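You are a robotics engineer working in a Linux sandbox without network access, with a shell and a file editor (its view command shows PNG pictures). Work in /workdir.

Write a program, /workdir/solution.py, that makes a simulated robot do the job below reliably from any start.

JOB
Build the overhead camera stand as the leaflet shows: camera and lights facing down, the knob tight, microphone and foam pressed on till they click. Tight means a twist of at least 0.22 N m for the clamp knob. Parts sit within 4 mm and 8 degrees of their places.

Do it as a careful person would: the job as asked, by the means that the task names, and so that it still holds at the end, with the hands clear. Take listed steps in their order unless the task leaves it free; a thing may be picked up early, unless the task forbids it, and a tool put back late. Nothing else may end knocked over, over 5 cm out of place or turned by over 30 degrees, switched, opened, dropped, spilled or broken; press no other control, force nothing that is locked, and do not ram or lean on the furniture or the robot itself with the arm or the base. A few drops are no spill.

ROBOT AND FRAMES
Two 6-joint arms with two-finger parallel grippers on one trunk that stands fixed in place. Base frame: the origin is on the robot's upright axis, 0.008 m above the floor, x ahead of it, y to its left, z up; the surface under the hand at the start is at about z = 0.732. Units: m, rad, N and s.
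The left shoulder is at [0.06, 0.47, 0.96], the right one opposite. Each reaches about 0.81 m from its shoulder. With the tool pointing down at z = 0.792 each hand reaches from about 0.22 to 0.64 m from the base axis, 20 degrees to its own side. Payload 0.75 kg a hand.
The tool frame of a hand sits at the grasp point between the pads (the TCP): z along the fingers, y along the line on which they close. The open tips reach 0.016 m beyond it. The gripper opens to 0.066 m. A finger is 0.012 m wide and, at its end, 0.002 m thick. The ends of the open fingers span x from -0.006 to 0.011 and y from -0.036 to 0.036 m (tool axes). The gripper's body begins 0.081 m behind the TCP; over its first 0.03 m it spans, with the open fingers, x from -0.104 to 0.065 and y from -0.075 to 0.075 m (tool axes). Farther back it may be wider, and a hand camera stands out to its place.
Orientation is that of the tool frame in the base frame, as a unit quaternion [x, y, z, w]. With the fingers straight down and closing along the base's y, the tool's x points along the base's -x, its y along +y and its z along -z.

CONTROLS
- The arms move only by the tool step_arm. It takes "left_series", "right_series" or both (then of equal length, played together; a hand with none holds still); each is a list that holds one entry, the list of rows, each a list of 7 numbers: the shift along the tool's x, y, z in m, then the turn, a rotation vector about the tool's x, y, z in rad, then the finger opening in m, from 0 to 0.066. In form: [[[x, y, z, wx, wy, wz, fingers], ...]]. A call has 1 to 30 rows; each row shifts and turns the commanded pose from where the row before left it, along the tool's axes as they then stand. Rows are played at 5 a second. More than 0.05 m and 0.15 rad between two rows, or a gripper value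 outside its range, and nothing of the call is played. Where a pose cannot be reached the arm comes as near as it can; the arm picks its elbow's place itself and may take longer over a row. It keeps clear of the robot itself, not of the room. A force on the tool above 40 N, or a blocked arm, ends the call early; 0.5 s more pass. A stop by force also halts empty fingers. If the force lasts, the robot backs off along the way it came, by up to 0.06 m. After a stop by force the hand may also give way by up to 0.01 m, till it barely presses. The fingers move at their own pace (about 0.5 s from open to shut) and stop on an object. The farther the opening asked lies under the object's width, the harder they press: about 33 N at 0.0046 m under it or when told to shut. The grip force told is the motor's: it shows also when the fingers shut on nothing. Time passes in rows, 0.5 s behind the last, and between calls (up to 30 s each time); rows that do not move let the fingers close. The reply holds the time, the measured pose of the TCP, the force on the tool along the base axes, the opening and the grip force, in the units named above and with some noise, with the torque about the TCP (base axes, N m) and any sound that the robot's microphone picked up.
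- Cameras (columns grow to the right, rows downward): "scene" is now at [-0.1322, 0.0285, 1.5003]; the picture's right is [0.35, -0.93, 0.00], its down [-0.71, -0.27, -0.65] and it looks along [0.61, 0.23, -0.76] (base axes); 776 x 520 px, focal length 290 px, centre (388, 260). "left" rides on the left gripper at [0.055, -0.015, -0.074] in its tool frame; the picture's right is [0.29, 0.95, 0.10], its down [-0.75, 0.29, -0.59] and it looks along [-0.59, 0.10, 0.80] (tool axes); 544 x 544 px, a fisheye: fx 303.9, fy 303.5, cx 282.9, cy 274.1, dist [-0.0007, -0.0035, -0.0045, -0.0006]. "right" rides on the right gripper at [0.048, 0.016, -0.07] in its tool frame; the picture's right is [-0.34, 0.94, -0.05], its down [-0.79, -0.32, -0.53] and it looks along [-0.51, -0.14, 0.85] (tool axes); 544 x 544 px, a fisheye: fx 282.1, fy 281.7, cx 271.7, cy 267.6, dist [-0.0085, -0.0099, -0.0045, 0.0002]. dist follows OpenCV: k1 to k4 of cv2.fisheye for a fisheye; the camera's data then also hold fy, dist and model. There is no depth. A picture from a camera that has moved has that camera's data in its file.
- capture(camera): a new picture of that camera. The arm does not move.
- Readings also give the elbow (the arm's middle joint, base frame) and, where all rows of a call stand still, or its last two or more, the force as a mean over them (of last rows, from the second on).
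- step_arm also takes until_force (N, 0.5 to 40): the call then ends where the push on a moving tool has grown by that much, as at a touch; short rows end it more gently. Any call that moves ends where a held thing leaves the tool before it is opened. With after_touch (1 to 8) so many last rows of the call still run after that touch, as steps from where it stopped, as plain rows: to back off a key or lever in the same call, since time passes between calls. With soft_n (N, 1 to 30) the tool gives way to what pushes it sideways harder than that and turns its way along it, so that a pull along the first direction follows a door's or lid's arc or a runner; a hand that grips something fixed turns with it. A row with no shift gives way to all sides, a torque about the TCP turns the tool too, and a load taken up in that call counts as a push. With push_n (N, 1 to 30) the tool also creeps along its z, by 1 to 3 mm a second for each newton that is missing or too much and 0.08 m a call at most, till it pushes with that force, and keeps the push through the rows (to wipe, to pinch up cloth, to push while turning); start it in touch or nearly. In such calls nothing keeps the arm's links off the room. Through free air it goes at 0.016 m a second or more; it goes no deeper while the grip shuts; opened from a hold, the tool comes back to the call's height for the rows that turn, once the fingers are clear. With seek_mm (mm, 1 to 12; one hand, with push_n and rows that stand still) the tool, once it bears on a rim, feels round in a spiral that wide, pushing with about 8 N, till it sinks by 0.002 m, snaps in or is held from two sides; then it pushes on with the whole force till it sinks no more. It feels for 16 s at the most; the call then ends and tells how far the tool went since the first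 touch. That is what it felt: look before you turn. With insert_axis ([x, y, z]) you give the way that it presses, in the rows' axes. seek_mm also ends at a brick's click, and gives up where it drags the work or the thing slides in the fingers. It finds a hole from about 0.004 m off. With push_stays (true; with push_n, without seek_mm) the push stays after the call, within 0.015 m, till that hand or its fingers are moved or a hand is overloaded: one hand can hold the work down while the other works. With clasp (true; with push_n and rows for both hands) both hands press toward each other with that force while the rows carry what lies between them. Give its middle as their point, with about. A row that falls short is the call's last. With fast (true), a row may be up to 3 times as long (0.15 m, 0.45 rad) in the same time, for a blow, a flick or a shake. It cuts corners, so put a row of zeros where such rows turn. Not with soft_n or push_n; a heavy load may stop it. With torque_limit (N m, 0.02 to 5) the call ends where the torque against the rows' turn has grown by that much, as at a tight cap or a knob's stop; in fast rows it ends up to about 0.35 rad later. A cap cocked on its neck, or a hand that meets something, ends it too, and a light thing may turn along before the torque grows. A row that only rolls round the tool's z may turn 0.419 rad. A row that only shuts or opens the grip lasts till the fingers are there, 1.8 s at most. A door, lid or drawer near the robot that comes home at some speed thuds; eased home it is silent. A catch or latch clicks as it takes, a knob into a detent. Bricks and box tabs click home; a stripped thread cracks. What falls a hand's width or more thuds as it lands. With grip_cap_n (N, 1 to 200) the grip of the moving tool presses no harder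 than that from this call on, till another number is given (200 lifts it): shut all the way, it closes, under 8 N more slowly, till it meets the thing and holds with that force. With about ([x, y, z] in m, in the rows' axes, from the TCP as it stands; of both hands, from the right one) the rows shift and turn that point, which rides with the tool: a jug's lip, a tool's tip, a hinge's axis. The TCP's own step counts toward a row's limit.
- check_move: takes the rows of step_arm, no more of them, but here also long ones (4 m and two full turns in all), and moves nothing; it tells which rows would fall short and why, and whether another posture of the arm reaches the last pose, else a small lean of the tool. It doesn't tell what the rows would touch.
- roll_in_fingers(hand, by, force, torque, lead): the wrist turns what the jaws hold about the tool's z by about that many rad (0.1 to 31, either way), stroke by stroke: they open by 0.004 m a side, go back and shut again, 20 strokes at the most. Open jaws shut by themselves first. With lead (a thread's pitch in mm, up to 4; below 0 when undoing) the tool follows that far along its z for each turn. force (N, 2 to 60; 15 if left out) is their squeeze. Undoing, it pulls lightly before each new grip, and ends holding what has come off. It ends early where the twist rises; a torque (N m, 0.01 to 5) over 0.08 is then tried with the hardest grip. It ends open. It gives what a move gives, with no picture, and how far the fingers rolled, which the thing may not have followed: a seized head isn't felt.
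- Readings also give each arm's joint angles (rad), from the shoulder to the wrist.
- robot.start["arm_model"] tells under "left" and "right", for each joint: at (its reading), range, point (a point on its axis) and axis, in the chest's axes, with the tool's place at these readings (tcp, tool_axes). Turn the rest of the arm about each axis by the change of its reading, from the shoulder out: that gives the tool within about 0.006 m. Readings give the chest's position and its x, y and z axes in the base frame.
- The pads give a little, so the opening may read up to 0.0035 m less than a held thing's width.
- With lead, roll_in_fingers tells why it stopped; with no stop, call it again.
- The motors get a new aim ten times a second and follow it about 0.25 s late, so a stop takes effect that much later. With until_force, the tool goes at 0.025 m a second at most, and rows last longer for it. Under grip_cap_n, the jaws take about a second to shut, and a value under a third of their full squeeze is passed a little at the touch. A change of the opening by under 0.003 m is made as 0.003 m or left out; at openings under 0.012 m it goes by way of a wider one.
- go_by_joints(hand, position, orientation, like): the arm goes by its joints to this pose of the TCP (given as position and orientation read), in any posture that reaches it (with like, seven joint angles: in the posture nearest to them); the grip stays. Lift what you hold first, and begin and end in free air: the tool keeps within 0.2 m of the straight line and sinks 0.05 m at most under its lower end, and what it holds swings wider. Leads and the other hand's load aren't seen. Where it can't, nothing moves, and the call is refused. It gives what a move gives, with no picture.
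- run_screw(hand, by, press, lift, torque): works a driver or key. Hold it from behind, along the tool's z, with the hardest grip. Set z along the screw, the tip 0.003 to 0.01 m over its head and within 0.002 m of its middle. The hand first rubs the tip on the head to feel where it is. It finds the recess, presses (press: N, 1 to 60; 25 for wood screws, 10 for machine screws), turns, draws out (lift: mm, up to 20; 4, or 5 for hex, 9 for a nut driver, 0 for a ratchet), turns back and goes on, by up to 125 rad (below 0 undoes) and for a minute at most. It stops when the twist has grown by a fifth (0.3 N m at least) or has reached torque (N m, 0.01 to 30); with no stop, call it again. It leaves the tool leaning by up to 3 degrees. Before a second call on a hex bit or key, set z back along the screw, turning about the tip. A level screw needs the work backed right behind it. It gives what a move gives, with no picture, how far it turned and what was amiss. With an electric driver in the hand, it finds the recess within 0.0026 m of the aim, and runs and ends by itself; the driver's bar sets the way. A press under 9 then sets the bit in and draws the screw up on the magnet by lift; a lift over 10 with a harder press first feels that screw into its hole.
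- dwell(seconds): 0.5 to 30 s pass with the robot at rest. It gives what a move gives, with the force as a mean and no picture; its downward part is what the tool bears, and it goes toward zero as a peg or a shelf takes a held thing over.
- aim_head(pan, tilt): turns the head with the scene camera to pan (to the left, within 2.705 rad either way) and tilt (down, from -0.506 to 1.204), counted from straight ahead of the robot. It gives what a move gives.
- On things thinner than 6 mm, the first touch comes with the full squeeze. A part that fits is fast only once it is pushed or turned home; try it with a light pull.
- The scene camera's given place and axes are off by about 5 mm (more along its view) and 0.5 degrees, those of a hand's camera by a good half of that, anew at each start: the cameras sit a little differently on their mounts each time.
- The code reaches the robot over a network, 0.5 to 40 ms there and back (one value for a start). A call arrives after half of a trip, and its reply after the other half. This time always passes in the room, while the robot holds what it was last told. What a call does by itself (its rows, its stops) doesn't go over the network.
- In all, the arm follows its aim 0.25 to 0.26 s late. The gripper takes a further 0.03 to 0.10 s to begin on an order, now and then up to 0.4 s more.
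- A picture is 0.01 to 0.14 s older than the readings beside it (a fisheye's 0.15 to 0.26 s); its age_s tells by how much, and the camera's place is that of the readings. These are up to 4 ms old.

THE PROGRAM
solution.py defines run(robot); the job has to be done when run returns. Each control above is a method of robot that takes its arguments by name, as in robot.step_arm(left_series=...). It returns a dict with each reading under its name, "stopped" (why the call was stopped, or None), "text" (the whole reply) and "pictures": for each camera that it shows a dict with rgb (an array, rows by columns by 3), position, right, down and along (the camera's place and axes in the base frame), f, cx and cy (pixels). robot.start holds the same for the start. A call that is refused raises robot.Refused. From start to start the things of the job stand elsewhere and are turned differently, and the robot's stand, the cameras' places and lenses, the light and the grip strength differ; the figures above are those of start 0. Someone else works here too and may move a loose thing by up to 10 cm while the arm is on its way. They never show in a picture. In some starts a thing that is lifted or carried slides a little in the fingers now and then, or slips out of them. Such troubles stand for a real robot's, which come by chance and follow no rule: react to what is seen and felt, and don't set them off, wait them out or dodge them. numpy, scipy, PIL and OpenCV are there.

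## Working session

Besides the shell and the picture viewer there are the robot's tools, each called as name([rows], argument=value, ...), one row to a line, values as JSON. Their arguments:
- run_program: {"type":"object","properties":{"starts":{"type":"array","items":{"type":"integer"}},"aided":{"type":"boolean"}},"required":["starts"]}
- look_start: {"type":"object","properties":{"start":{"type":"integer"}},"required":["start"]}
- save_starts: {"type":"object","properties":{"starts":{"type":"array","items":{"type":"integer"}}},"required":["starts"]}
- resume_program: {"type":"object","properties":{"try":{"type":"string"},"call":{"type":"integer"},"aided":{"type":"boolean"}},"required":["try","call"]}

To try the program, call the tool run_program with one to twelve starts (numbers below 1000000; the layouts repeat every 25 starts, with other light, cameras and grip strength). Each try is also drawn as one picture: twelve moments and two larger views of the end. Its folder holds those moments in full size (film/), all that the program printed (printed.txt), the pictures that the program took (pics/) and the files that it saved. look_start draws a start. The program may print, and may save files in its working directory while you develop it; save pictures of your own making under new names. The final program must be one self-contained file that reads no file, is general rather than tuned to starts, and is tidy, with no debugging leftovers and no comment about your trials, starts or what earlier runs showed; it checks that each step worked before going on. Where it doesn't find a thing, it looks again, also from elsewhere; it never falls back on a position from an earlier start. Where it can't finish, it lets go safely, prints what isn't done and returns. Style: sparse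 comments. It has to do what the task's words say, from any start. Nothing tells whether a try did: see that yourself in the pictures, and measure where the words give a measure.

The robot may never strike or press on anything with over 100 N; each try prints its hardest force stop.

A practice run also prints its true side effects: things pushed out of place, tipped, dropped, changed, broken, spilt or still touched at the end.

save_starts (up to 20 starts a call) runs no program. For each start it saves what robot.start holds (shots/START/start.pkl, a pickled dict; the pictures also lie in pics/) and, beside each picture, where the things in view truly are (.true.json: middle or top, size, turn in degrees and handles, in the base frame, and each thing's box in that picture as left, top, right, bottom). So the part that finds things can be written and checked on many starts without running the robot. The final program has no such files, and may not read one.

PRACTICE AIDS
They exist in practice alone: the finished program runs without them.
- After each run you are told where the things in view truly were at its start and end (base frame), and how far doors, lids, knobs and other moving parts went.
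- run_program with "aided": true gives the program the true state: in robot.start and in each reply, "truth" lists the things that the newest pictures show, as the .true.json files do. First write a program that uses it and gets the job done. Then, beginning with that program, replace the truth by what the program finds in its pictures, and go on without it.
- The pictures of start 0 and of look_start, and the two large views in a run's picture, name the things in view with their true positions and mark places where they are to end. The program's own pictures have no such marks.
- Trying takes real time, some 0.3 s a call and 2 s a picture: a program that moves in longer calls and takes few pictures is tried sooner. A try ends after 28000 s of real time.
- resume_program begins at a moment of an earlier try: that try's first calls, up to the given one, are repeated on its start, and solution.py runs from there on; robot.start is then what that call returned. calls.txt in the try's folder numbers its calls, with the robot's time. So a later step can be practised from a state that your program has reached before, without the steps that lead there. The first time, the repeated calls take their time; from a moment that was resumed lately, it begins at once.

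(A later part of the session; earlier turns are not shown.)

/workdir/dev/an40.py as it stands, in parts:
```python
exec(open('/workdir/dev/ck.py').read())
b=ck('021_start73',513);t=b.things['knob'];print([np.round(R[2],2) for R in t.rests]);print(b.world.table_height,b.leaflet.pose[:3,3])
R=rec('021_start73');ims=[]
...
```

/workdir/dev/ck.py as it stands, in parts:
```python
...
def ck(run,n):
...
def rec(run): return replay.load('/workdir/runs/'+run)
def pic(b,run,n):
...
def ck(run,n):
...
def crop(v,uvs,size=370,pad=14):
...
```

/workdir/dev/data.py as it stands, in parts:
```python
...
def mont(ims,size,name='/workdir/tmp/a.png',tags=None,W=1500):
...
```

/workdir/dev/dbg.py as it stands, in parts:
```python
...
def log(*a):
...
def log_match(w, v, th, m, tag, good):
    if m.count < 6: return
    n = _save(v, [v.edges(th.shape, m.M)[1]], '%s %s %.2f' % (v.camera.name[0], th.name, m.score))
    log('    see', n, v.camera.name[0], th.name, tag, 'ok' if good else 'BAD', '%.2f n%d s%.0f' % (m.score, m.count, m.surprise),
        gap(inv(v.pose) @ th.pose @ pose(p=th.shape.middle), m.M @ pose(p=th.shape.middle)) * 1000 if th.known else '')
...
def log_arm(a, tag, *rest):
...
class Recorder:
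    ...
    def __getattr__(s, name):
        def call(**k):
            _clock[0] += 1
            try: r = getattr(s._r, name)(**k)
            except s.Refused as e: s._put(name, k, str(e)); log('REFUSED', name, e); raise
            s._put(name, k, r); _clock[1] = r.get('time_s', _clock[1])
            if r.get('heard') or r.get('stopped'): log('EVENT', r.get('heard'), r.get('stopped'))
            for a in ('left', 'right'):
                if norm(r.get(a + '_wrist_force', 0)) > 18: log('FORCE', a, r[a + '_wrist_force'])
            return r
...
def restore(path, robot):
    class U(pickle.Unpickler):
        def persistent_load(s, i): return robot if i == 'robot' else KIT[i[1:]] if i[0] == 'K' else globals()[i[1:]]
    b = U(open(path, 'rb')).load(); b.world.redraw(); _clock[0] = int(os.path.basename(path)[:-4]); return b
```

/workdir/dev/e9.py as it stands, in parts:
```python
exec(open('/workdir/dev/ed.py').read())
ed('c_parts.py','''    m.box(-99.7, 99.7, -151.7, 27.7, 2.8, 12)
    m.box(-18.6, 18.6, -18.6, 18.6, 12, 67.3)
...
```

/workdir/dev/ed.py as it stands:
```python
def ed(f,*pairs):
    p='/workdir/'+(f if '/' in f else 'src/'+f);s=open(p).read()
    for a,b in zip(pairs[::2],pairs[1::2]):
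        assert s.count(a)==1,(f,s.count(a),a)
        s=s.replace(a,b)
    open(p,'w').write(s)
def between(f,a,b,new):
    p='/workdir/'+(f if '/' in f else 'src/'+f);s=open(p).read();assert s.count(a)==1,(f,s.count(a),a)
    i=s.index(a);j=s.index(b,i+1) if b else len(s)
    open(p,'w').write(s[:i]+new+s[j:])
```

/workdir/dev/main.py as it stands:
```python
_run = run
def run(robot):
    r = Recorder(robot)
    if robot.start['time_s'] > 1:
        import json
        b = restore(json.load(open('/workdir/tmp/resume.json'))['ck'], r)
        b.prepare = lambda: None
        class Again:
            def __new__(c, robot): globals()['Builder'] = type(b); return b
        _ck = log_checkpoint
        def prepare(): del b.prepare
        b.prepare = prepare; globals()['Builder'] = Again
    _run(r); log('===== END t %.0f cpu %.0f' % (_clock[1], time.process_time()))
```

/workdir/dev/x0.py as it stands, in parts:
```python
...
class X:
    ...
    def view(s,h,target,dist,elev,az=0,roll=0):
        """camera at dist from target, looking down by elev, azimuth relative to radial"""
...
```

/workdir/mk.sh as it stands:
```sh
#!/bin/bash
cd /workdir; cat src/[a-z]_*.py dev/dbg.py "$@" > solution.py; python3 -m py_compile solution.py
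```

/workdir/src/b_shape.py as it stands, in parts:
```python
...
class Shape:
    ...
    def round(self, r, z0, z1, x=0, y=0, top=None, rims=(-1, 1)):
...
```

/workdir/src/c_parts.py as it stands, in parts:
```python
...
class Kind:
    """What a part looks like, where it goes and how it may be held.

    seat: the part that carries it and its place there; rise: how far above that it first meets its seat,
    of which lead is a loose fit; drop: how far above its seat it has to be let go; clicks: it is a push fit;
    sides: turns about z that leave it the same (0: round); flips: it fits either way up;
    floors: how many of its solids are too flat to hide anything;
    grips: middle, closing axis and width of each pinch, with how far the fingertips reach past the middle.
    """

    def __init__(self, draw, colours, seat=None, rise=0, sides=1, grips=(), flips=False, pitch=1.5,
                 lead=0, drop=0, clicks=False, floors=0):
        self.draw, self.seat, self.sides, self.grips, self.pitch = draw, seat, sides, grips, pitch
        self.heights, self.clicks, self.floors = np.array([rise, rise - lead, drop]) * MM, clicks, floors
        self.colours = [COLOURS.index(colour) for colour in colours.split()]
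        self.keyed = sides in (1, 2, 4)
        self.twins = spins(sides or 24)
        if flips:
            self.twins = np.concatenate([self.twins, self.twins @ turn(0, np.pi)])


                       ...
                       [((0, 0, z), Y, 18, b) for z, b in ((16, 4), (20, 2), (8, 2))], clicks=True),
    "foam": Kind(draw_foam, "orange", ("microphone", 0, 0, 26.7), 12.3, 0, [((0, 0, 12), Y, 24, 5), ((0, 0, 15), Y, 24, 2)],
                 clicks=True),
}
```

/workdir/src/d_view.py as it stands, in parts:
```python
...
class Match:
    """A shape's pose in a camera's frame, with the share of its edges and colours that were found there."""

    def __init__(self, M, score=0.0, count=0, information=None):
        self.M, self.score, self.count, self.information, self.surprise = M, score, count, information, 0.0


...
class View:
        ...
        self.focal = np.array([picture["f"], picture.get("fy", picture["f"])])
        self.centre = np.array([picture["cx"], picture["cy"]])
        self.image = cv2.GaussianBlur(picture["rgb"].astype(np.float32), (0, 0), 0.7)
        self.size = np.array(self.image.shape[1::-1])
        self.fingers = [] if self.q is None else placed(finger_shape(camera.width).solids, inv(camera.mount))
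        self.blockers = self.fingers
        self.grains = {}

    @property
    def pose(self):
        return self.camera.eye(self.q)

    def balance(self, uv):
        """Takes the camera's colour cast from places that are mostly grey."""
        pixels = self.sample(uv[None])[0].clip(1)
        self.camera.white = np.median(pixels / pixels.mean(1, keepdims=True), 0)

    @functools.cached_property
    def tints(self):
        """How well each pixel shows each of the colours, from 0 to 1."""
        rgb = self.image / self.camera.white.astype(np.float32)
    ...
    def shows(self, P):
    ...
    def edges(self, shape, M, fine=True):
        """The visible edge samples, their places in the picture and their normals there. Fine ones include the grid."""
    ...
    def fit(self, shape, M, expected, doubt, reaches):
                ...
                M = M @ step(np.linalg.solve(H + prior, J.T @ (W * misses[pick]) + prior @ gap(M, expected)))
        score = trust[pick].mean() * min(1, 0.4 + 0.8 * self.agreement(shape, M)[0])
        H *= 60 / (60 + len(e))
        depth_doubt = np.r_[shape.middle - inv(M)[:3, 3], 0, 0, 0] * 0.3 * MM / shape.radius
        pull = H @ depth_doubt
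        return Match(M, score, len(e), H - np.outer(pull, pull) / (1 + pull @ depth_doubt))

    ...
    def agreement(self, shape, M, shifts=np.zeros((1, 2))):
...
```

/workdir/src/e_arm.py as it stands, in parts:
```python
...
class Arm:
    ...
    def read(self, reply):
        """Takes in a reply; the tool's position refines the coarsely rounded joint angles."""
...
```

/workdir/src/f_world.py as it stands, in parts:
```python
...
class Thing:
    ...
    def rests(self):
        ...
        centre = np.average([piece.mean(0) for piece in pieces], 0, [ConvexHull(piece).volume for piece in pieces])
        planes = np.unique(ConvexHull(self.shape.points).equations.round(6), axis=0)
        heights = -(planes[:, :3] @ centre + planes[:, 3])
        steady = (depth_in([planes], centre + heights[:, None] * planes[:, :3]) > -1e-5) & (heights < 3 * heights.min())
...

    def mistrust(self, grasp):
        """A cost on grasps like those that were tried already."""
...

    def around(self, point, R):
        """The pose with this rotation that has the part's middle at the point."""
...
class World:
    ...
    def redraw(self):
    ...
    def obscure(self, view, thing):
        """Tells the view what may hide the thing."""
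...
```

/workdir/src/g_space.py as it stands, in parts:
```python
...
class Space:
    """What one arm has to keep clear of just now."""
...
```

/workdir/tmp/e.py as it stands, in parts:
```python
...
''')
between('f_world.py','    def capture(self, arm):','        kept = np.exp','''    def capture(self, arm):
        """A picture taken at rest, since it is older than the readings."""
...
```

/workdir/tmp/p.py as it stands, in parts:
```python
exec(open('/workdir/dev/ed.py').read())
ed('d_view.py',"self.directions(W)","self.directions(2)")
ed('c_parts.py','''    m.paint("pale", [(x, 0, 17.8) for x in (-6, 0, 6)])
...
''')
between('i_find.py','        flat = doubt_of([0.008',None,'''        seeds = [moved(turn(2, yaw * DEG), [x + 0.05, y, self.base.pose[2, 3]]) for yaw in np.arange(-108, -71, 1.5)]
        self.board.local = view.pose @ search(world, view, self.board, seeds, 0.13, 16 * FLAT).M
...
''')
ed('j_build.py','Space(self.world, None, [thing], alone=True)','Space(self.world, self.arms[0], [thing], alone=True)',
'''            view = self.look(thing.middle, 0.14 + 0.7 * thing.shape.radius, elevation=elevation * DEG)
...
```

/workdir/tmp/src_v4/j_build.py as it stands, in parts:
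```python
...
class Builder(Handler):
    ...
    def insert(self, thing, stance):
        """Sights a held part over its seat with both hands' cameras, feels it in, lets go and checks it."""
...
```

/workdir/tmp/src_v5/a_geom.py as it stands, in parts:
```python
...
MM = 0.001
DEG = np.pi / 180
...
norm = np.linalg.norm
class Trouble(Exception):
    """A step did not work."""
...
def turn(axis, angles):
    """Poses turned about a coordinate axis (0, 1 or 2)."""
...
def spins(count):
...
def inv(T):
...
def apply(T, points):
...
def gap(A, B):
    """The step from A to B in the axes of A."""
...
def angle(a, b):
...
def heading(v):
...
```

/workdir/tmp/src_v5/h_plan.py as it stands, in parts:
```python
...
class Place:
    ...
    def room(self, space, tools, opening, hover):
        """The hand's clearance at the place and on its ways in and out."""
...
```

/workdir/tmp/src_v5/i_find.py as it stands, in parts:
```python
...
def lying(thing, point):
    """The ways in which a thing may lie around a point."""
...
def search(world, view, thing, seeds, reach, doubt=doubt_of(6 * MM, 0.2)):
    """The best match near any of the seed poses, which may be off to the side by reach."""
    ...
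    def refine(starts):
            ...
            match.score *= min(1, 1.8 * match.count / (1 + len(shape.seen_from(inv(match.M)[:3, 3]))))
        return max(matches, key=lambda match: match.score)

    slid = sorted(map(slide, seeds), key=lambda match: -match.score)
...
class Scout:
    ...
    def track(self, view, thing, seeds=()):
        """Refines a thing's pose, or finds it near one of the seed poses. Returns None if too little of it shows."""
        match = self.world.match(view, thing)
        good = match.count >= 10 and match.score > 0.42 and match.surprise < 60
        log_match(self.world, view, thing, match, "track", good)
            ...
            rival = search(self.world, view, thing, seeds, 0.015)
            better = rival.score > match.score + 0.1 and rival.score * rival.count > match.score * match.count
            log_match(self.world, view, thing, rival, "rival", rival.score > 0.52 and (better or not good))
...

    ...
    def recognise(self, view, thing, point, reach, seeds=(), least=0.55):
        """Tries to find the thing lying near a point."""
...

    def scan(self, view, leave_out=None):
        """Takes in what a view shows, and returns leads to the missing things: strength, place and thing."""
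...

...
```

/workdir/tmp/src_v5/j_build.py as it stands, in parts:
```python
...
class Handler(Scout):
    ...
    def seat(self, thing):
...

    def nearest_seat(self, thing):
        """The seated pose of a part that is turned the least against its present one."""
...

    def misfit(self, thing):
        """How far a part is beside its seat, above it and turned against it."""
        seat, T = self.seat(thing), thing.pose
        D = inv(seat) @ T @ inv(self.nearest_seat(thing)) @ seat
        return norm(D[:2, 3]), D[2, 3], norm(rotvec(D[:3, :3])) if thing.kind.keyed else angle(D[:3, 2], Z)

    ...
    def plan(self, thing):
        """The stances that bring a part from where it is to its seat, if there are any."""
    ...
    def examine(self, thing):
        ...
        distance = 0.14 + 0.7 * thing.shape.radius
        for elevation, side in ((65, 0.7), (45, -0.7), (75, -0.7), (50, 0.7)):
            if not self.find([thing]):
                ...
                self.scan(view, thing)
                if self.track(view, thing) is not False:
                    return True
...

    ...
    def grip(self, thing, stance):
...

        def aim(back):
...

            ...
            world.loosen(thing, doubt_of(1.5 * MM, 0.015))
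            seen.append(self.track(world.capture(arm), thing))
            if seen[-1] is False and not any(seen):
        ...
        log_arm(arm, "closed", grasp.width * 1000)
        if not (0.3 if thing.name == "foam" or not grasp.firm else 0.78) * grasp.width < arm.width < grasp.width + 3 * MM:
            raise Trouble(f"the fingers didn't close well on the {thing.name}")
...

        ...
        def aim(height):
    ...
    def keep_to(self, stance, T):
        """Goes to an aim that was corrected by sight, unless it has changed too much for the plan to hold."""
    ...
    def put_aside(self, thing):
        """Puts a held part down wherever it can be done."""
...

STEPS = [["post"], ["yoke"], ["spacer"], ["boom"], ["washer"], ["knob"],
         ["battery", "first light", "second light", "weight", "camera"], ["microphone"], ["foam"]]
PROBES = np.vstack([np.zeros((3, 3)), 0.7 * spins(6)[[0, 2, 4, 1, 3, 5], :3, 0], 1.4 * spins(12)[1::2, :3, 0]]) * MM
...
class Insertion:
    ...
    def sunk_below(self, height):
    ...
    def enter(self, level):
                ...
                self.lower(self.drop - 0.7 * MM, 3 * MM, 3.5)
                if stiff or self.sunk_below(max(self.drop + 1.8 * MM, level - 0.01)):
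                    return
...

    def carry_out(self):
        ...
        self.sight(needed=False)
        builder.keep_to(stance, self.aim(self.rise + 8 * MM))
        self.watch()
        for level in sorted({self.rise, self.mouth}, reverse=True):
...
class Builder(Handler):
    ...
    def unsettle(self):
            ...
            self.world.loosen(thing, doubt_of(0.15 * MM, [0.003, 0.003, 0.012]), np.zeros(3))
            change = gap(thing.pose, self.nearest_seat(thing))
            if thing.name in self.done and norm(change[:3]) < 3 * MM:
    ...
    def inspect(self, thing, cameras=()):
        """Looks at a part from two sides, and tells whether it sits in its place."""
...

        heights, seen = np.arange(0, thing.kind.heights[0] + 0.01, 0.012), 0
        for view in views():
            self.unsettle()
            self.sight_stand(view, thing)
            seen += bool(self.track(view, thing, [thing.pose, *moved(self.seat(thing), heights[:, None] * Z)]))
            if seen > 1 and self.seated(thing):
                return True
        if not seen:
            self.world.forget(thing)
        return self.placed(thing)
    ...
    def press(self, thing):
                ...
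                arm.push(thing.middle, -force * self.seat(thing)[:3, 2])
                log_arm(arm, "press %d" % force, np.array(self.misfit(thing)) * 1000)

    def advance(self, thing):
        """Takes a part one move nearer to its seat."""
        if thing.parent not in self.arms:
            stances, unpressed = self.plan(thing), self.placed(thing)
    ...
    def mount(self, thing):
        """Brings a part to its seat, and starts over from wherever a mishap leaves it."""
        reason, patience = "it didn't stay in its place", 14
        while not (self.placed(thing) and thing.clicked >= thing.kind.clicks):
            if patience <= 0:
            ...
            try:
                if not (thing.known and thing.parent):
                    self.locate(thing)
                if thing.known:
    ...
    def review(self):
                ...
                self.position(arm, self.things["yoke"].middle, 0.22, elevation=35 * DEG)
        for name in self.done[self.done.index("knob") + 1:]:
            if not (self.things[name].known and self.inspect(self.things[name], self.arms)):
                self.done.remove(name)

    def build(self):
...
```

```bash
cd /workdir && cat > dev/an41.py <<'E'
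exec(open('/workdir/dev/ck.py').read())
run='021_start73'
b=ck(run,513);t=b.things['knob'];w=b.world
R=rec(run);ims=[]
def seeds(point,spinset,tilts):
    for tilt in tilts:
        for s in spinset:
            R0=(turn(1,tilt*DEG)@turn(2,s*DEG))[:3,:3]
            yield from t.around(point,spins(24)[:,:3,:3]@R0)
pt=np.array([.619,.049,w.table_height+.012])
for n in range(513):
    if R[n][0]=='capture' and R[n][1]['camera']!='scene':
        v=pic(b,run,n);P=apply(inv(v.pose),pt);w.obscure(v,t)
        if norm(P)<.3 and v.shows(P[None])[0]:
            out=[]
            for sd in (list(lying(t,pt)),list(seeds(pt,(0,15,30,45),(47,)))):
                m=search(w,v,t,sd,.02);T=v.pose@m.M
                out.append(m);print(n,'%.2f n%d'%(m.score,m.count),'tilt %.0f head %.0f spin %.0f'%(angle(T[:3,2],Z)/DEG,heading(T[:3,2])/DEG,heading(T[2,:3])/DEG%60),np.round(apply(T,t.shape.middle),3),end=' | ')
            print()
            ims.append(crop(v,[v.edges(t.shape,m.M)[1] for m in out[::-1]][:1],300));cv2.putText(ims[-1],'%d'%n,(3,13),0,.5,(255,0,0))
            if len(ims)==15: break
mont(ims,(300,300))
E
time python3 dev/an41.py
```

```text
52 0.39 n118 tilt 30 head 158 spin 53 [0.62 0.05 0.74] | 52 0.74 n158 tilt 48 head -12 spin 7 [0.61 0.05 0.74] | 
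66 0.78 n127 tilt 47 head -15 spin 6 [0.61 0.05 0.74] | 66 0.78 n127 tilt 47 head -15 spin 6 [0.61 0.05 0.74] | 
69 0.49 n138 tilt 30 head -172 spin 43 [0.61 0.04 0.74] | 69 0.79 n160 tilt 47 head -13 spin 7 [0.62 0.05 0.74] | 
75 0.57 n120 tilt 44 head -11 spin 11 [0.61 0.05 0.75] | 75 0.55 n118 tilt 43 head -11 spin 11 [0.61 0.05 0.75] | 
83 0.73 n127 tilt 47 head -15 spin 6 [0.61 0.05 0.75] | 83 0.74 n127 tilt 47 head -15 spin 5 [0.62 0.05 0.74] | 
94 0.73 n117 tilt 47 head -13 spin 6 [0.62 0.05 0.74] | 94 0.73 n113 tilt 47 head -13 spin 7 [0.61 0.05 0.74] | 
97 0.39 n89 tilt 54 head 162 spin 26 [0.6  0.05 0.76] | 97 0.76 n97 tilt 45 head -13 spin 7 [0.61 0.05 0.74] | 
100 0.41 n154 tilt 56 head -119 spin 26 [0.61 0.06 0.74] | 100 0.78 n160 tilt 47 head -13 spin 8 [0.62 0.05 0.74] | 
104 0.35 n118 tilt 28 head -170 spin 21 [0.61 0.05 0.75] | 104 0.82 n158 tilt 47 head -13 spin 7 [0.61 0.05 0.74] | 
106 0.33 n113 tilt 24 head -137 spin 50 [0.62 0.05 0.74] | 106 0.83 n158 tilt 47 head -13 spin 7 [0.61 0.05 0.74] | 
114 0.34 n115 tilt 37 head -7 spin 7 [0.61 0.05 0.75] | 114 0.77 n133 tilt 48 head -13 spin 7 [0.61 0.05 0.74] | 
124 0.91 n75 tilt 46 head -15 spin 5 [0.62 0.05 0.74] | 124 0.91 n74 tilt 46 head -16 spin 4 [0.62 0.05 0.74] | 
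159 0.91 n74 tilt 46 head -15 spin 5 [0.62 0.05 0.74] | 159 0.92 n74 tilt 46 head -15 spin 5 [0.62 0.05 0.74] | 
229 0.42 n118 tilt 7 head 124 spin 22 [0.62 0.05 0.74] | 229 0.74 n158 tilt 47 head -13 spin 8 [0.61 0.05 0.74] | 
431 0.39 n138 tilt 7 head -45 spin 35 [0.61 0.05 0.74] | 431 0.74 n158 tilt 47 head -13 spin 7 [0.62 0.05 0.74] | 
real	0m12.498s
user	0m12.350s
sys	0m0.140s
```

View /workdir/tmp/a.png

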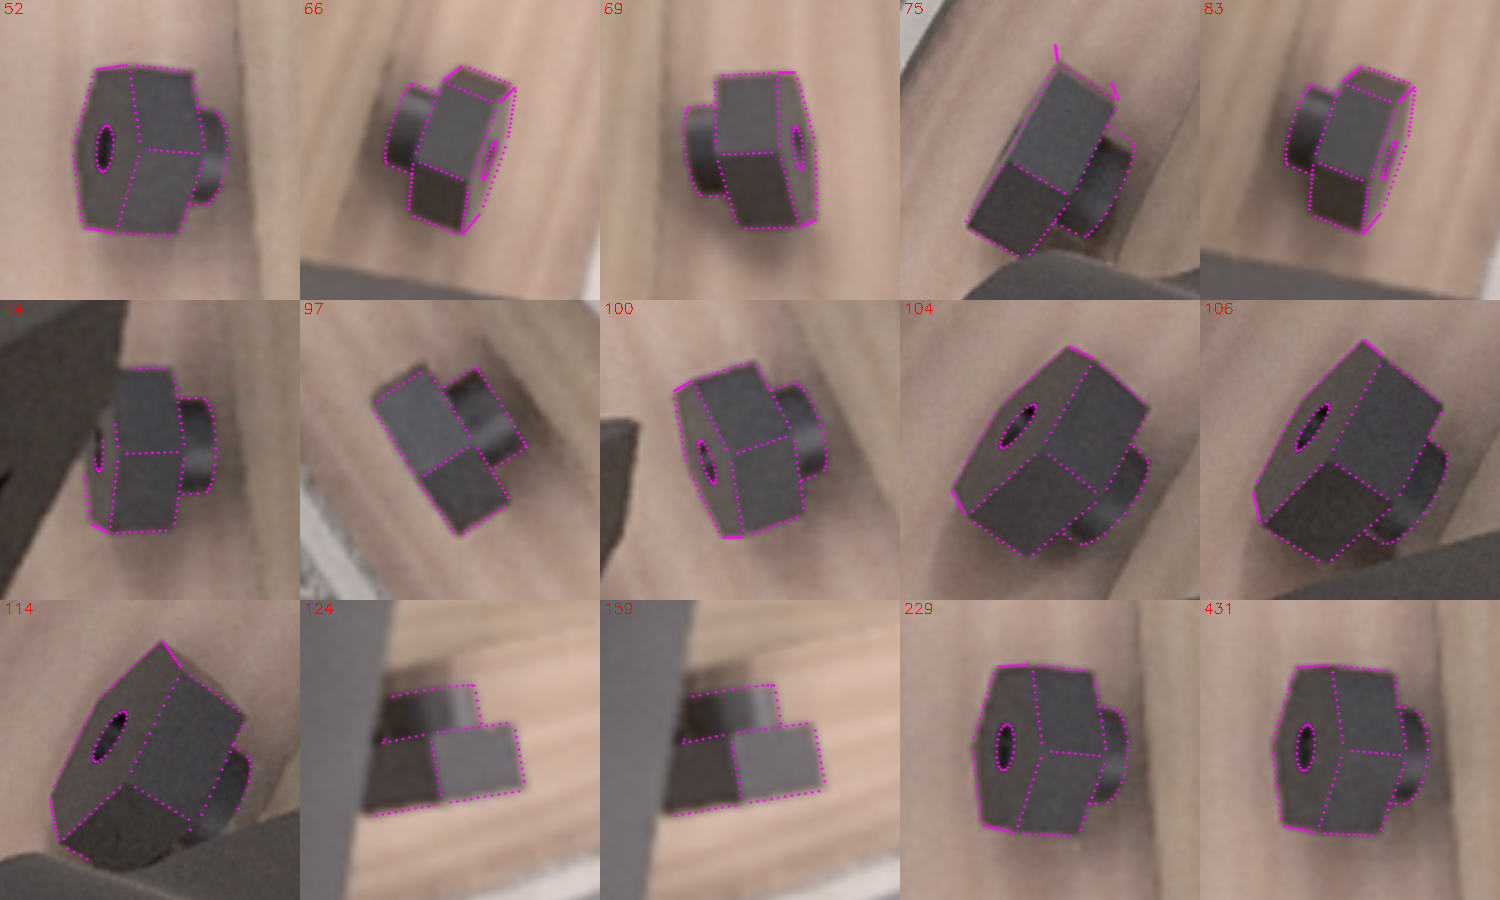

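```bash
cd /workdir && python3 - <<'E'
import sys;sys.path.insert(0,'dev')
from ed import *
ed('f_world.py','''        planes = np.unique(ConvexHull(self.shape.points).equations.round(6), axis=0)
''','''        outline = apply(spins(1 if self.kind.keyed else 24), self.shape.points).reshape(-1, 3)
        planes = np.unique(ConvexHull(outline).equations.round(6), axis=0)
''')
E
cat > dev/an41.py <<'E'
exec(open('/workdir/dev/ck.py').read())
run='021_start73'
b=ck(run,513);t=b.things['knob'];w=b.world
for x in b.parts:
    x.__dict__.pop('rests',None);print(x.name,[np.round(R[2],2).tolist() for R in x.rests])
R=rec(run);ims=[]
def seeds(point,spinset,tilts):
    for tilt in tilts:
        for s in spinset:
            R0=(turn(1,tilt*DEG)@turn(2,s*DEG))[:3,:3]
            yield from t.around(point,spins(24)[:,:3,:3]@R0)
pt=np.array([.619,.049,w.table_height+.012])
for n in range(440):
    if R[n][0]=='capture' and R[n][1]['camera']!='scene':
        v=pic(b,run,n);P=apply(inv(v.pose),pt);w.obscure(v,t)
        if norm(P)<.3 and v.shows(P[None])[0]:
            for sd in (list(lying(t,pt)),list(seeds(pt,(8,38),(47,)))):
                m=search(w,v,t,sd,.02);T=v.pose@m.M
                print(n,'%.2f n%d'%(m.score,m.count),'tilt %.0f head %.0f spin %.0f'%(angle(T[:3,2],Z)/DEG,heading(T[:3,2])/DEG,heading(T[2,:3])/DEG%60),end=' | ')
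            print()
E
time python3 dev/an41.py
```

```text
yoke [[0.0, 0.0, 1.0], [0.0, 0.17, -0.99]]
boom [[0.0, 0.0, 1.0], [0.0, 0.1, -0.99]]
battery [[0.0, 0.0, -1.0], [0.0, 0.0, 1.0], [0.0, 1.0, 0.0], [1.0, 0.0, 0.0]]
weight [[0.0, 0.0, 1.0], [0.99, 0.13, 0.0]]
foam [[0.0, 0.0, 1.0], [0.61, -0.79, 0.0], [0.0, 0.0, -1.0]]
camera [[0.0, 0.0, -1.0], [0.23, 0.0, 0.97], [0.0, 1.0, 0.0], [0.0, -1.0, 0.0], [-1.0, 0.0, 0.0], [-0.8, 0.0, 0.6], [1.0, 0.0, 0.0]]
post [[1.0, 0.0, 0.0]]
first light [[0.0, 0.0, -1.0], [0.0, 0.0, 1.0], [0.61, 0.79, 0.0], [0.34, 0.82, 0.45]]
second light [[0.0, 0.0, -1.0], [0.0, 0.0, 1.0], [0.61, 0.79, 0.0], [0.34, 0.82, 0.45]]
microphone [[0.99, 0.13, 0.0], [0.0, 0.0, 1.0], [0.0, 0.0, -1.0]]
spacer [[0.0, 0.0, -1.0], [0.0, 1.0, 0.0]]
knob [[0.0, 0.0, -1.0], [0.0, 0.0, 1.0], [0.7, 0.09, 0.7], [0.56, 0.43, 0.7], [0.99, 0.13, 0.0], [0.92, -0.38, 0.0]]
washer [[0.0, 0.0, 1.0]]
52 0.74 n158 tilt 48 head -12 spin 7 | 52 0.74 n158 tilt 48 head -13 spin 7 | 
66 0.78 n127 tilt 47 head -15 spin 6 | 66 0.78 n127 tilt 47 head -15 spin 6 | 
69 0.79 n160 tilt 47 head -13 spin 7 | 69 0.79 n160 tilt 47 head -13 spin 8 | 
75 0.59 n106 tilt 44 head -11 spin 11 | 75 0.65 n95 tilt 45 head -13 spin 58 | 
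83 0.71 n131 tilt 47 head -15 spin 5 | 83 0.73 n127 tilt 47 head -15 spin 5 | 
94 0.73 n113 tilt 47 head -12 spin 7 | 94 0.73 n113 tilt 47 head -13 spin 7 | 
97 0.75 n98 tilt 45 head -13 spin 7 | 97 0.76 n97 tilt 45 head -13 spin 7 | 
100 0.78 n161 tilt 47 head -12 spin 8 | 100 0.77 n161 tilt 47 head -12 spin 8 | 
104 0.82 n158 tilt 47 head -13 spin 7 | 104 0.82 n158 tilt 47 head -13 spin 7 | 
106 0.83 n158 tilt 47 head -13 spin 7 | 106 0.83 n158 tilt 47 head -13 spin 7 | 
114 0.77 n133 tilt 48 head -13 spin 7 | 114 0.77 n133 tilt 48 head -13 spin 7 | 
124 0.91 n77 tilt 47 head -14 spin 4 | 124 0.90 n76 tilt 46 head -15 spin 4 | 
159 0.91 n76 tilt 46 head -15 spin 4 | 159 0.92 n74 tilt 46 head -15 spin 4 | 
229 0.74 n158 tilt 47 head -13 spin 8 | 229 0.74 n158 tilt 47 head -13 spin 8 | 
431 0.74 n158 tilt 47 head -13 spin 7 | 431 0.74 n158 tilt 47 head -13 spin 7 | 
real	0m11.873s
user	0m11.787s
sys	0m0.084s
```

```bash
cd /workdir && python3 - <<'E'
import sys;sys.path.insert(0,'dev')
from ed import *
ed('d_view.py','''    def __init__(self, M, score=0.0, count=0, information=None):
        self.M, self.score, self.count, self.information, self.surprise = M, score, count, information, 0.0
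''','''    def __init__(self, M, score=0.0, count=0, colours=0.0, information=None):
        self.M, self.score, self.count, self.colours, self.information = M, score, count, colours, information
        self.surprise = 0.0

    @property
    def merit(self):
        """Ranks rival poses: the right one explains many edges and the colours too."""
        return self.score * self.colours ** 0.5 * self.count ** 0.2
''','''        score = trust[pick].mean() * min(1, 0.4 + 0.8 * self.agreement(shape, M)[0])
''','''        colours = self.agreement(shape, M)[0]
        score = trust[pick].mean() * min(1, 0.4 + 0.8 * colours)
''','Match(M, score, len(e), H -','Match(M, score, len(e), colours, H -')
ed('i_find.py','''        return max(matches, key=lambda match: match.score)
''','''        return max(matches, key=lambda match: match.merit)
''','better = rival.score > match.score + 0.1 and','better = rival.merit > 1.17 * match.merit and')
ed('c_parts.py','''    floors: how many of its solids are too flat to hide anything;
''','''    floors: how many of its solids are too flat to hide anything; soft: it squashes in the grip;
''','clicks=False, floors=0):','clicks=False, floors=0, soft=False):',
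'''        self.keyed = sides in (1, 2, 4)
''','''        self.keyed, self.soft = sides in (1, 2, 4), soft
''','''((0, 0, 15), Y, 24, 2)],
                 clicks=True),''','''((0, 0, 15), Y, 24, 2)],
                 clicks=True, soft=True),''')
ed('f_world.py','''    @property
    def twins(self):''','''    @property
    def squashed(self):
        return self.kind.soft and isinstance(self.parent, Arm) and self.parent.width < 0.85 * self.parent.grasp.width

    @property
    def twins(self):''','''    def mistrust(self, grasp):''','''    def nearest(self, T):
        """Of the poses that are as good as T, the one that is turned the least against the present one."""
        poses = T @ self.twins
        return poses[(poses * self.pose)[:, :3, :3].sum((1, 2)).argmax()]

    def mistrust(self, grasp):''')
ed('i_find.py','''        match = self.world.match(view, thing)
        good =''','''        if thing.squashed:
            return None
        match = self.world.match(view, thing)
        good =''','''    def scan(self, view, leave_out=None):''','''    def disputed(self, view, thing):
        """Whether a fresh search in this view has the thing lying another way."""
        rival = search(self.world, view, thing, [thing.pose, *lying(thing, thing.middle)], 0.012)
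        log_match(self.world, view, thing, rival, "dispute %.2f" % norm(gap(thing.pose, thing.nearest(view.pose @ rival.M))[3:]), True)
        return rival.score > 0.55 and norm(gap(thing.pose, thing.nearest(view.pose @ rival.M))[3:]) > 0.4

    def scan(self, view, leave_out=None):''')
between('j_build.py','    def nearest_seat(self, thing):','    def misfit','')
ed('j_build.py','inv(self.nearest_seat(thing)) @ seat','inv(thing.nearest(seat)) @ seat','gap(thing.pose, self.nearest_seat(thing))','gap(thing.pose, thing.nearest(self.seat(thing)))',
'for elevation, side in ((65, 0.7), (45, -0.7), (75, -0.7), (50, 0.7)):','for count, (elevation, side) in enumerate(((65, 0.7), (45, -0.7), (75, -0.7), (50, 0.7))):',
'if self.track(view, thing) is not False:','if self.track(view, thing) is not False and (count == 3 or not self.disputed(view, thing)):',
'thing.name == "foam" or','thing.kind.soft or',
'self.sunk_below(max(self.drop + 1.8 * MM, level - 0.01))','self.sunk_below(max(0.6 * level, level - 0.01))',
'''        builder.keep_to(stance, self.aim(self.rise + 8 * MM))
''','''        for height in (stance.hover, 8 * MM):
            builder.keep_to(stance, self.aim(self.rise + height))
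''','["battery", "first light", "second light", "weight", "camera"], ["microphone"], ["foam"]]','LOOSE, ["microphone"], ["foam"]]',
'''STEPS = [["post"], ["yoke"], ["spacer"], ["boom"], ["washer"], ["knob"],
         LOOSE''','''LOOSE = ["battery", "weight", "camera", "first light", "second light"]
STEPS = [["post"], ["yoke"], ["spacer"], ["boom"], ["washer"], ["knob"], LOOSE''',
'''                log_arm(arm, "press %d" % force, np.array(self.misfit(thing)) * 1000)
''','''                log_arm(arm, "press %d" % force, np.array(self.misfit(thing)) * 1000)
                aside, above, _ = self.misfit(thing)
                if not thing.clicked and (aside > 6 * MM or above < -3 * MM):
                    raise Trouble(f"the {thing.name} gives way without a click")
''','''0.012), 0
        for view''','''0.012), []
        for view''','seen += bool(self.track(','seen.append(self.track(','if seen > 1 and','if seen.count(True) > 1 and',
'''        if not seen:
            self.world.forget''','''        if True not in seen and (False in seen or thing.name not in self.done):
            self.world.forget''',
'''        reason, patience = "it didn't stay in its place", 14
''','''        reason, patience, retries = "it didn't stay in its place", 14, 0
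''','''            try:
                if not (thing.known and thing.parent):''','''            retries = retries + 1 if thing.parent in self.arms else 0
            try:
                if retries == 2:
                    self.put_aside(thing)
                if not (thing.known and thing.parent):''',
'''        for name in self.done[self.done.index("knob") + 1:]:
            if not (self.things[name].known and self.inspect(self.things[name], self.arms)):
                self.done.remove(name)
''','''        for thing in map(self.things.get, LOOSE):
            self.inspect(thing, self.arms)
            if not thing.known or (np.abs(self.misfit(thing)) > [5 * MM, 4 * MM, 8 * DEG]).any():
                self.done.remove(thing.name)
''')
ed('dev/dbg.py','''            _clock[0] += 1
''','''            _clock[0] += 1
            if _clock[0] > 2700: log('CAP'); raise SystemError('call cap')
''','b.world.redraw(); _clock[0]','''b.world.redraw(); b.world.rest = None
    for a in b.arms: a.signs = np.array([-a.side, 1, 1, -a.side, 1, -a.side])
    for t in b.parts: t.__dict__.pop('rests', None)
    _clock[0]''')
E
grep -n "nearest_seat" src/* dev/*.py | head; cat dev/plan25.py; time bash dev/p25.sh knob battery weight camera "first light" "second light"
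```

```text
exec(open('/workdir/dev/data.py').read())
def truth_builder(st):
    class R: start=pickle.load(open('/workdir/shots/%d/start.pkl'%st,'rb'))
    b=Builder(R);w=b.world;tr={}
    for c in('scene','left','right'):
        for t in json.load(open('/workdir/shots/%d/pics/000_%s.true.json'%(st,c)))['things']:
            n=NAMES.get(t['name'],t['name'])
            if n=='first light' and n in tr and norm(np.subtract(tr[n]['centre'],t['centre']))>.01: n='second light'
            tr[n]=t
    tr.setdefault('camera stand board',dict(centre=np.add(tr['post']['centre'],[-.07,0,0]),yaw=-90,tilt=0));byaw=tr['camera stand board']['yaw']
    w.scale=tr['base']['size'][0]/.2;w.redraw();z=tr['base']['foot_top_z'][0];w.table_height=z-.008
    for n,t in tr.items():
        n={'camera stand leaflet':'leaflet','camera stand board':'board'}.get(n,n)
        if n not in b.things: continue
        th=b.things[n];R=rot(Z*t['yaw']*DEG)
        if n in('camera','yoke'): R=R@[r for r in th.rests if r[2,2]>.9][0]
        if t['tilt']>45: R=R@rot(X*t['tilt']*DEG)
        if n=='post': R=rot(Z*(byaw+90)*DEG)@rot(X*90*DEG)
        T=th.around(np.array(t['centre']),R)
        if n=='board': T[2,3]=z
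        else: T[2,3]+=t['foot_top_z'][0]-apply(T,th.shape.points)[:,2].min()*(n!='base')-T[2,3]*(n=='base')
        w.put(th,T,LEVEL)
    if not b.things['washer'].known: w.put(b.things['washer'],b.board.pose@pose(p=np.array([-235,-30,7])*w.scale*MM),LEVEL)
    for a in b.arms: a.q=a.home
    return b
if __name__=='__main__':
  for st in eval(sys.argv[1]):
    b=truth_builder(st);r=[];t0=time.time()
    for n in sum(STEPS,[]):
        th=b.things[n]
        if th.known and (len(sys.argv)<3 or n in sys.argv[2:]):
            try:
                P=b.plan(th)
                if not P: raise Trouble
                (len(P)>2 or max(s.cost for s in P)>6) and r.append(n[:3]+' '+','.join('%s%.0f:%.0f'%(s.arm.name[0]+'~'*(not s.grasp.firm),angle((s.T@s.grasp.T)[:3,2],-Z)/DEG,s.cost) for s in P))
            except Trouble:
                p=Planner(b.world,th,b.goals(th));o=[]
                for k in(0,-1):
                    for a in b.arms:
                        H=[h for h,(x,g) in enumerate(p.holds) if x is a and np.isfinite(p.best[k,h])]
                        o.append('%d/%d'%(sum(np.isfinite(p.places[k].crowding(p.spaces[a],p.holds[h][1],np.flatnonzero(np.isfinite(p.tables[k][h]).any(1)))).any() for h in H),len(H)))
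                r.append(n.upper()+' goal %s %s start %s %s'%tuple(o))
        b.world.put(th,b.seat(th),LEVEL,b.carrier(th))
    print(st,'yaw %.0f'%(heading(b.base.pose[:3,0])/DEG),b.base.pose[:2,3],' | '.join(r),'%.0fs'%(time.time()-t0),flush=True)
0 yaw -92 [0.41 0.09] cam r13:0,r13:0,r9:0,r23:1 2s
1 yaw 146 [ 0.42 -0.02] bat r0:1,r0:0,r52:4,r52:7 | cam l36:2,l36:1,l2:0,l15:1 | sec l30:1,l30:8 3s
2 yaw -96 [0.49 0.04]  3s
3 yaw -105 [ 0.54 -0.05] bat r7:1,r7:0,r45:3,r45:6 | fir l30:1,l30:2,r30:2,r30:1 7s
4 yaw -91 [0.49 0.03] bat r38:3,r38:6 2s
5 yaw -95 [0.55 0.02] bat r38:2,r38:9 | wei l30:1,l30:2,r52:4,r53:8 6s
6 yaw -86 [0.56 0.04] bat r~38:2,r~38:2,r50:4,r50:11 | wei l52:4,l52:8 | fir l30:1,l30:9 3s
7 yaw -149 [0.43 0.07] bat r38:3,r38:7 | cam r2:1,r2:0,r39:2,r53:3 2s
8 yaw -88 [0.49 0.14] bat r52:3,r52:6 | sec l11:0,l42:2,r14:1,r14:1,l41:2,l23:1 12s
9 yaw -96 [ 0.53 -0.01] bat r45:4,r45:7 | wei l60:10,l60:8 | fir l30:1,l30:8 7s
10 yaw -175 [ 0.44 -0.08] bat r38:2,r38:7 | wei l52:3,l53:8 2s
11 yaw -97 [ 0.46 -0.02]  3s
12 yaw -94 [0.44 0.11] cam r13:1,r13:0,r17:0,r30:1 2s
13 yaw -97 [ 0.43 -0.03] bat r30:2,r30:6 | fir l27:1,l8:0,l41:2,l23:3 12s
14 yaw -82 [0.48 0.09] bat r52:6,r52:5 3s
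15 yaw -97 [0.45 0.07] cam r13:0,r13:0,r17:0,r30:1 2s
16 yaw -79 [0.46 0.08]  2s
17 yaw -95 [0.52 0.06] bat r45:3,r45:6 2s
18 yaw -86 [0.5  0.16] bat r27:2,r27:2,l50:7,l50:12 5s
19 yaw -98 [ 0.53 -0.02] bat r15:2,r15:0,r52:6,r52:5 | fir l0:0,l0:0,r38:3,r38:1 7s
20 yaw -94 [ 0.55 -0.03] wei l38:1,l38:2,r52:3,r52:6 | fir l30:1,l30:2,r30:2,r30:2 8s
21 yaw -89 [0.44 0.09] wei l0:7,l0:0,l15:1,l15:1 | cam r33:4,r33:1,r17:0,r30:1 11s
22 yaw -1 [0.46 0.16] bat r8:0,r7:0,l38:3,l38:6 2s
23 yaw -94 [0.45 0.01] KNOB goal 80/80 75/75 start 0/33 0/0 6s
24 yaw 78 [ 0.35 -0.07] bat r45:2,r45:5,l45:4,l45:5 | sec l22:1,l22:0,r38:5,r37:2 7s
real	1m7.946s
user	2m0.771s
sys	0m0.422s
```

```bash
cd /workdir && cat src/g_space.py; cat > dev/an42.py <<'E'
exec(open('/workdir/dev/ck.py').read())
run='021_start73'
b=ck(run,513);t=b.things['knob'];w=b.world
for x in b.parts: x.__dict__.pop('rests',None)
pt=np.array([.619,.049,w.table_height+.012])
v=pic(b,run,431);print(b.recognise(v,t,pt,.02),t.middle,b.leaflet.pose[:3,3],b.board.pose[:3,3],w.table_height,b.done)
for a in b.arms:a.q=a.home
t0=time.time();P=b.plan(t);print(time.time()-t0)
for s in P: print(s.arm.name,s.T[:3,3],angle((s.T@s.grasp.T)[:3,2],-Z)/DEG,s.cost,s.opening,s.hover,s.q,s.place.room(Space(w,s.arm,[t],alone=True),s.T@s.grasp.T,s.opening,s.hover))
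E
python3 dev/an42.py
```

```text
# ---------------------------------------------------------------- free space

@functools.lru_cache(64)
def hand_balls(opening):
    """Balls that cover the hand, as rows of centre and radius in the tool's frame."""
    finger = []
    for z in (15.6, 11, 5, -2, -10, -19, -30):
        u = (16 - z) / 46
        finger += [(x, y, z, 0.4 + 1.5 * u) for x in np.linspace(-1.3 - 16 * u, 8.4 + 9 * u, 3)
                   for y in (0.4 + 4 * u, 1.6 + 20 * u)]
    finger += [(x, 14, z, 15) for x in (-12, 2, 17) for z in (-46, -66)]
    balls = [(x, k * (y + opening / MM / 2), z, r) for x, y, z, r in finger for k in (-1, 1)]
    balls += [(x, y, -95, 20) for x in (-10, 10) for y in range(-63, 64, 21)]
    balls += [(x, y, z, r) for x, z, r in ((53, -76, 18), (33, -88, 16), (-87, -113, 27), (-52, -125, 24))
              for y in (-12, 12)]
    balls += [(0, 0, -130, 31), (0, 0, -165, 36), (0, 0, -200, 38)]
    return np.array(balls) * MM


def load_balls(thing, local):
    points = thing.shape.edges[:, :3]
    points = points[np.unique((points / 0.008).round(), axis=0, return_index=True)[1]]
    return np.c_[apply(local, points), np.full(len(points), 2 * MM)]


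def slab(x, y, z):
    return np.unique(ConvexHull(list(itertools.product(x, y, z))).equations.round(7), axis=0)


ROOM = [slab((-0.4, 0.2), (-0.8, 0.8), (0, 0.92)), slab((-1, 2), (0.71, 1), (0, 2))]
LEVERS = np.array([3, 3, 3, 1, 1, 0.7])
LIFTS = np.array([(0, -a, b, 0, (a - b) / 2, 0) for a, b in ((0.12, 0), (0.25, 0), (0.3, 0.3), (0.45, 0.15), (0.75, 0.4))])


class Space:
    """What one arm has to keep clear of just now."""

    def __init__(self, world, arm, leave_out=(), alone=False):
        self.arm, self.floor = arm, world.table_height
        self.groups = [(t.middle, t.shape.radius, t.solids) for t in world.things
                       if t.known and not t.rides_on(arm) and t not in leave_out]
        self.groups.append((np.zeros(3), 9, ROOM))
        for other in world.arms:
            for q in [other.q, *other.intent] if other is not arm and not alone else ():
                frames = other.frames(q)
                load = placed(other.held.shape.solids, frames[-1] @ other.held.local) if other.held else []
                self.groups.append((frames[3][:3, 3], 0.36, arm_solids(other, q) + load))

    def clearance(self, centres, radii, worth=1):
        points = centres.reshape(-1, 3)
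        room = np.minimum(points[:, 2] - self.floor, 0.1)
        for middle, radius, solids in self.groups:
            near = np.flatnonzero(((points - middle) ** 2).sum(1) < (radius + 0.065) ** 2)
            for some in np.array_split(near, 1 + len(near) // 8000) if len(near) else ():
                room[some] = np.minimum(room[some], -depth_in(solids, points[some]))
        return ((room.reshape(centres.shape[:-1]) - radii) * worth).min(-1)

    def around_hand(self, T, opening):
        """The hand's clearance, that of its bulky parts counting for less."""
        balls = hand_balls(opening)
        return self.clearance(apply(T, balls[:, :3]), balls[:, 3], np.where(balls[:, 3] > 0.01, 0.3, 1))

    def around_forearm(self, q):
        return self.clearance(apply(self.arm.frames(q)[2], np.outer(np.linspace(0.05, 0.27, 6), Z)), 0.038)

    def around_arm(self, q):
        """The clearance of the hand, its load and the forearm in each posture."""
        arm, balls = self.arm, hand_balls(self.arm.width)
        if arm.held:
            balls = np.vstack([balls, load_balls(arm.held, arm.held.local)])
        return np.minimum(self.clearance(apply(arm.frames(q)[-1], balls[:, :3]), balls[:, 3]), self.around_forearm(q))

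    def route(self, goal, margin=0.028):
        """Joint postures that lead to the goal through free space."""
        arm, start = self.arm, self.arm.q
        ends = self.around_arm(np.array([start, goal]))
        ends = np.minimum(0.65 * ends, ends - 4e-5 / margin)

        def is_free(a, b):
            q = np.linspace(a, b, 2 + int(norm((b - a) * LEVERS) / 0.08))
            away = norm((q[:, None] - [start, goal]) * LEVERS, axis=2)
            return (self.around_arm(q) > np.minimum((ends + 1.5 * margin * np.maximum(away - 0.25, 0)).min(1), margin)).all()

        stops = [start, goal]
        for q in (start, goal):
            T = arm.frames(q)[-1]
            backed = [arm.joints(moved(T, up * Z - back * T[:3, 2]), q)
                      for back, up in ((0.04, 0), (0.09, 0), (0.15, 0), (0, 0.04), (0, 0.1), (0.05, 0.05),
                                       (0.08, 0.08 * T[2, 2]), (0.16, 0.12 * T[2, 2]))]
            stops += backed + [p + lift for p in (q, backed[1]) for lift in LIFTS]
            if margin < 0.02:
                aside = np.array([arm.joints(moved(T, far * S[:3, 0] + up * Z), q) for S in spins(12)
                                  for far, up in ((0.04, 0.002), (0.08, 0.01), (0.12, 0.04), (0.12, 0.15))])
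                stops += list(aside[self.around_arm(aside) > self.around_arm(q)])
        for u in (0.25, 0.5, 0.75):
            between = start + u * (goal - start)
            stops += [between + lift for lift in LIFTS] + [np.r_[arm.home[:3], between[3:]]]
        stops = np.vstack([stops[:2], np.clip(stops[2:], LOWEST + 0.05, HIGHEST - 0.05)])
        lengths = norm((stops[:, None] - stops) * LEVERS, axis=2)
        queue, reached = [(0, 0, [0])], set()
        while queue:
            _, gone, way = heapq.heappop(queue)
            if way[-1] in reached or len(way) > 1 and not is_free(*stops[way[-2:]]):
                continue
            if way[-1] == 1:
                return stops[way[1:]]
            reached.add(way[-1])
            for i, length in enumerate(gone + 0.3 + lengths[way[-1]]):
                heapq.heappush(queue, (length + lengths[i, 1], length, way + [i]))
        if margin > 0.005:
            return self.route(goal, margin / 2.5)
        raise Trouble(f"no free way for the {self.arm.name} arm")

    def lookouts(self, point, distance, elevation=55 * DEG, bearing=None, across=np.zeros(3)):
        """Postures from which the hand's camera sees a point, the best first; across is a line of sight to avoid."""
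        arm = self.arm
        outward = heading(point - arm.shoulder[:3, 3])
        far, high, side, roll, lean = (a.ravel() for a in np.meshgrid(
            distance * np.array([1, 1.25, 1.6, 2.1]), np.arange(10, 86, 15) * DEG, np.arange(-80, 81, 20) * DEG,
            np.array([0, -50, 50, -100, 100, -150, 150]) * DEG, np.array([12, 24]) * DEG))
        T = turn(2, outward + side) @ turn(1, high - np.pi / 2) @ DOWN
        eyes = point - far[:, None] * T[:, :3, 2]
        T = T @ turn(2, roll) @ turn(1, lean)
        T = moved(T, eyes - apply(T, arm.mount[:3, 3]))
        q = arm.postures(T)
        cost = 4 * np.log(far / distance) + ((high - elevation) / 0.4) ** 2 + 3 * (unit(point - eyes) @ across) ** 2
        cost += (side / 1.5) ** 2 if bearing is None else (wrap(outward + side - bearing) / 0.4) ** 2
        cost = (cost[:, None] + 0.5 * strain(q) + 0.35 * abs(q - arm.q).max(-1)).ravel()
        order = np.argsort(cost)[:np.isfinite(cost).sum()]
        solids = [s for middle, radius, group in self.groups for s in group if depth_in([s], point[None])[0] < -0.02]
        for some in np.array_split(order, 1 + len(order) // 30) if len(order) else ():
            postures = q.reshape(-1, 6)[some]
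            yield from postures[(self.around_arm(postures) > 0.025) & ~hidden(solids, point, eyes[some // 2], 4 * MM)]
True [0.62 0.05 0.74] [ 0.67 -0.04  0.73] [ 0.43 -0.01  0.74] 0.7319133304898993 ['post', 'yoke', 'spacer', 'boom', 'washer']
0.9779977798461914
left [0.61 0.05 0.74] 36.22072497184812 8.877449 0.046850472776635226 0.022 [-0.71  1.15  0.8   0.32  0.55  2.56] 0.002326699914498919
left [0.45 0.01 0.96] 82.31045646337866 7.091336 0.046850472776635226 0.022 [-0.54  0.8   1.22 -1.51  1.29 -1.11] 0.00481543476028211
```

```bash
cd /workdir && ./mk.sh dev/main.py && rm -rf tmp/src_v6 && cp -r src tmp/src_v6 && df -h /workdir | tail -1 && du -sh runs
```

```text
/dev/vda        252G  8.2G   73G  11% /
6.5G	runs
```

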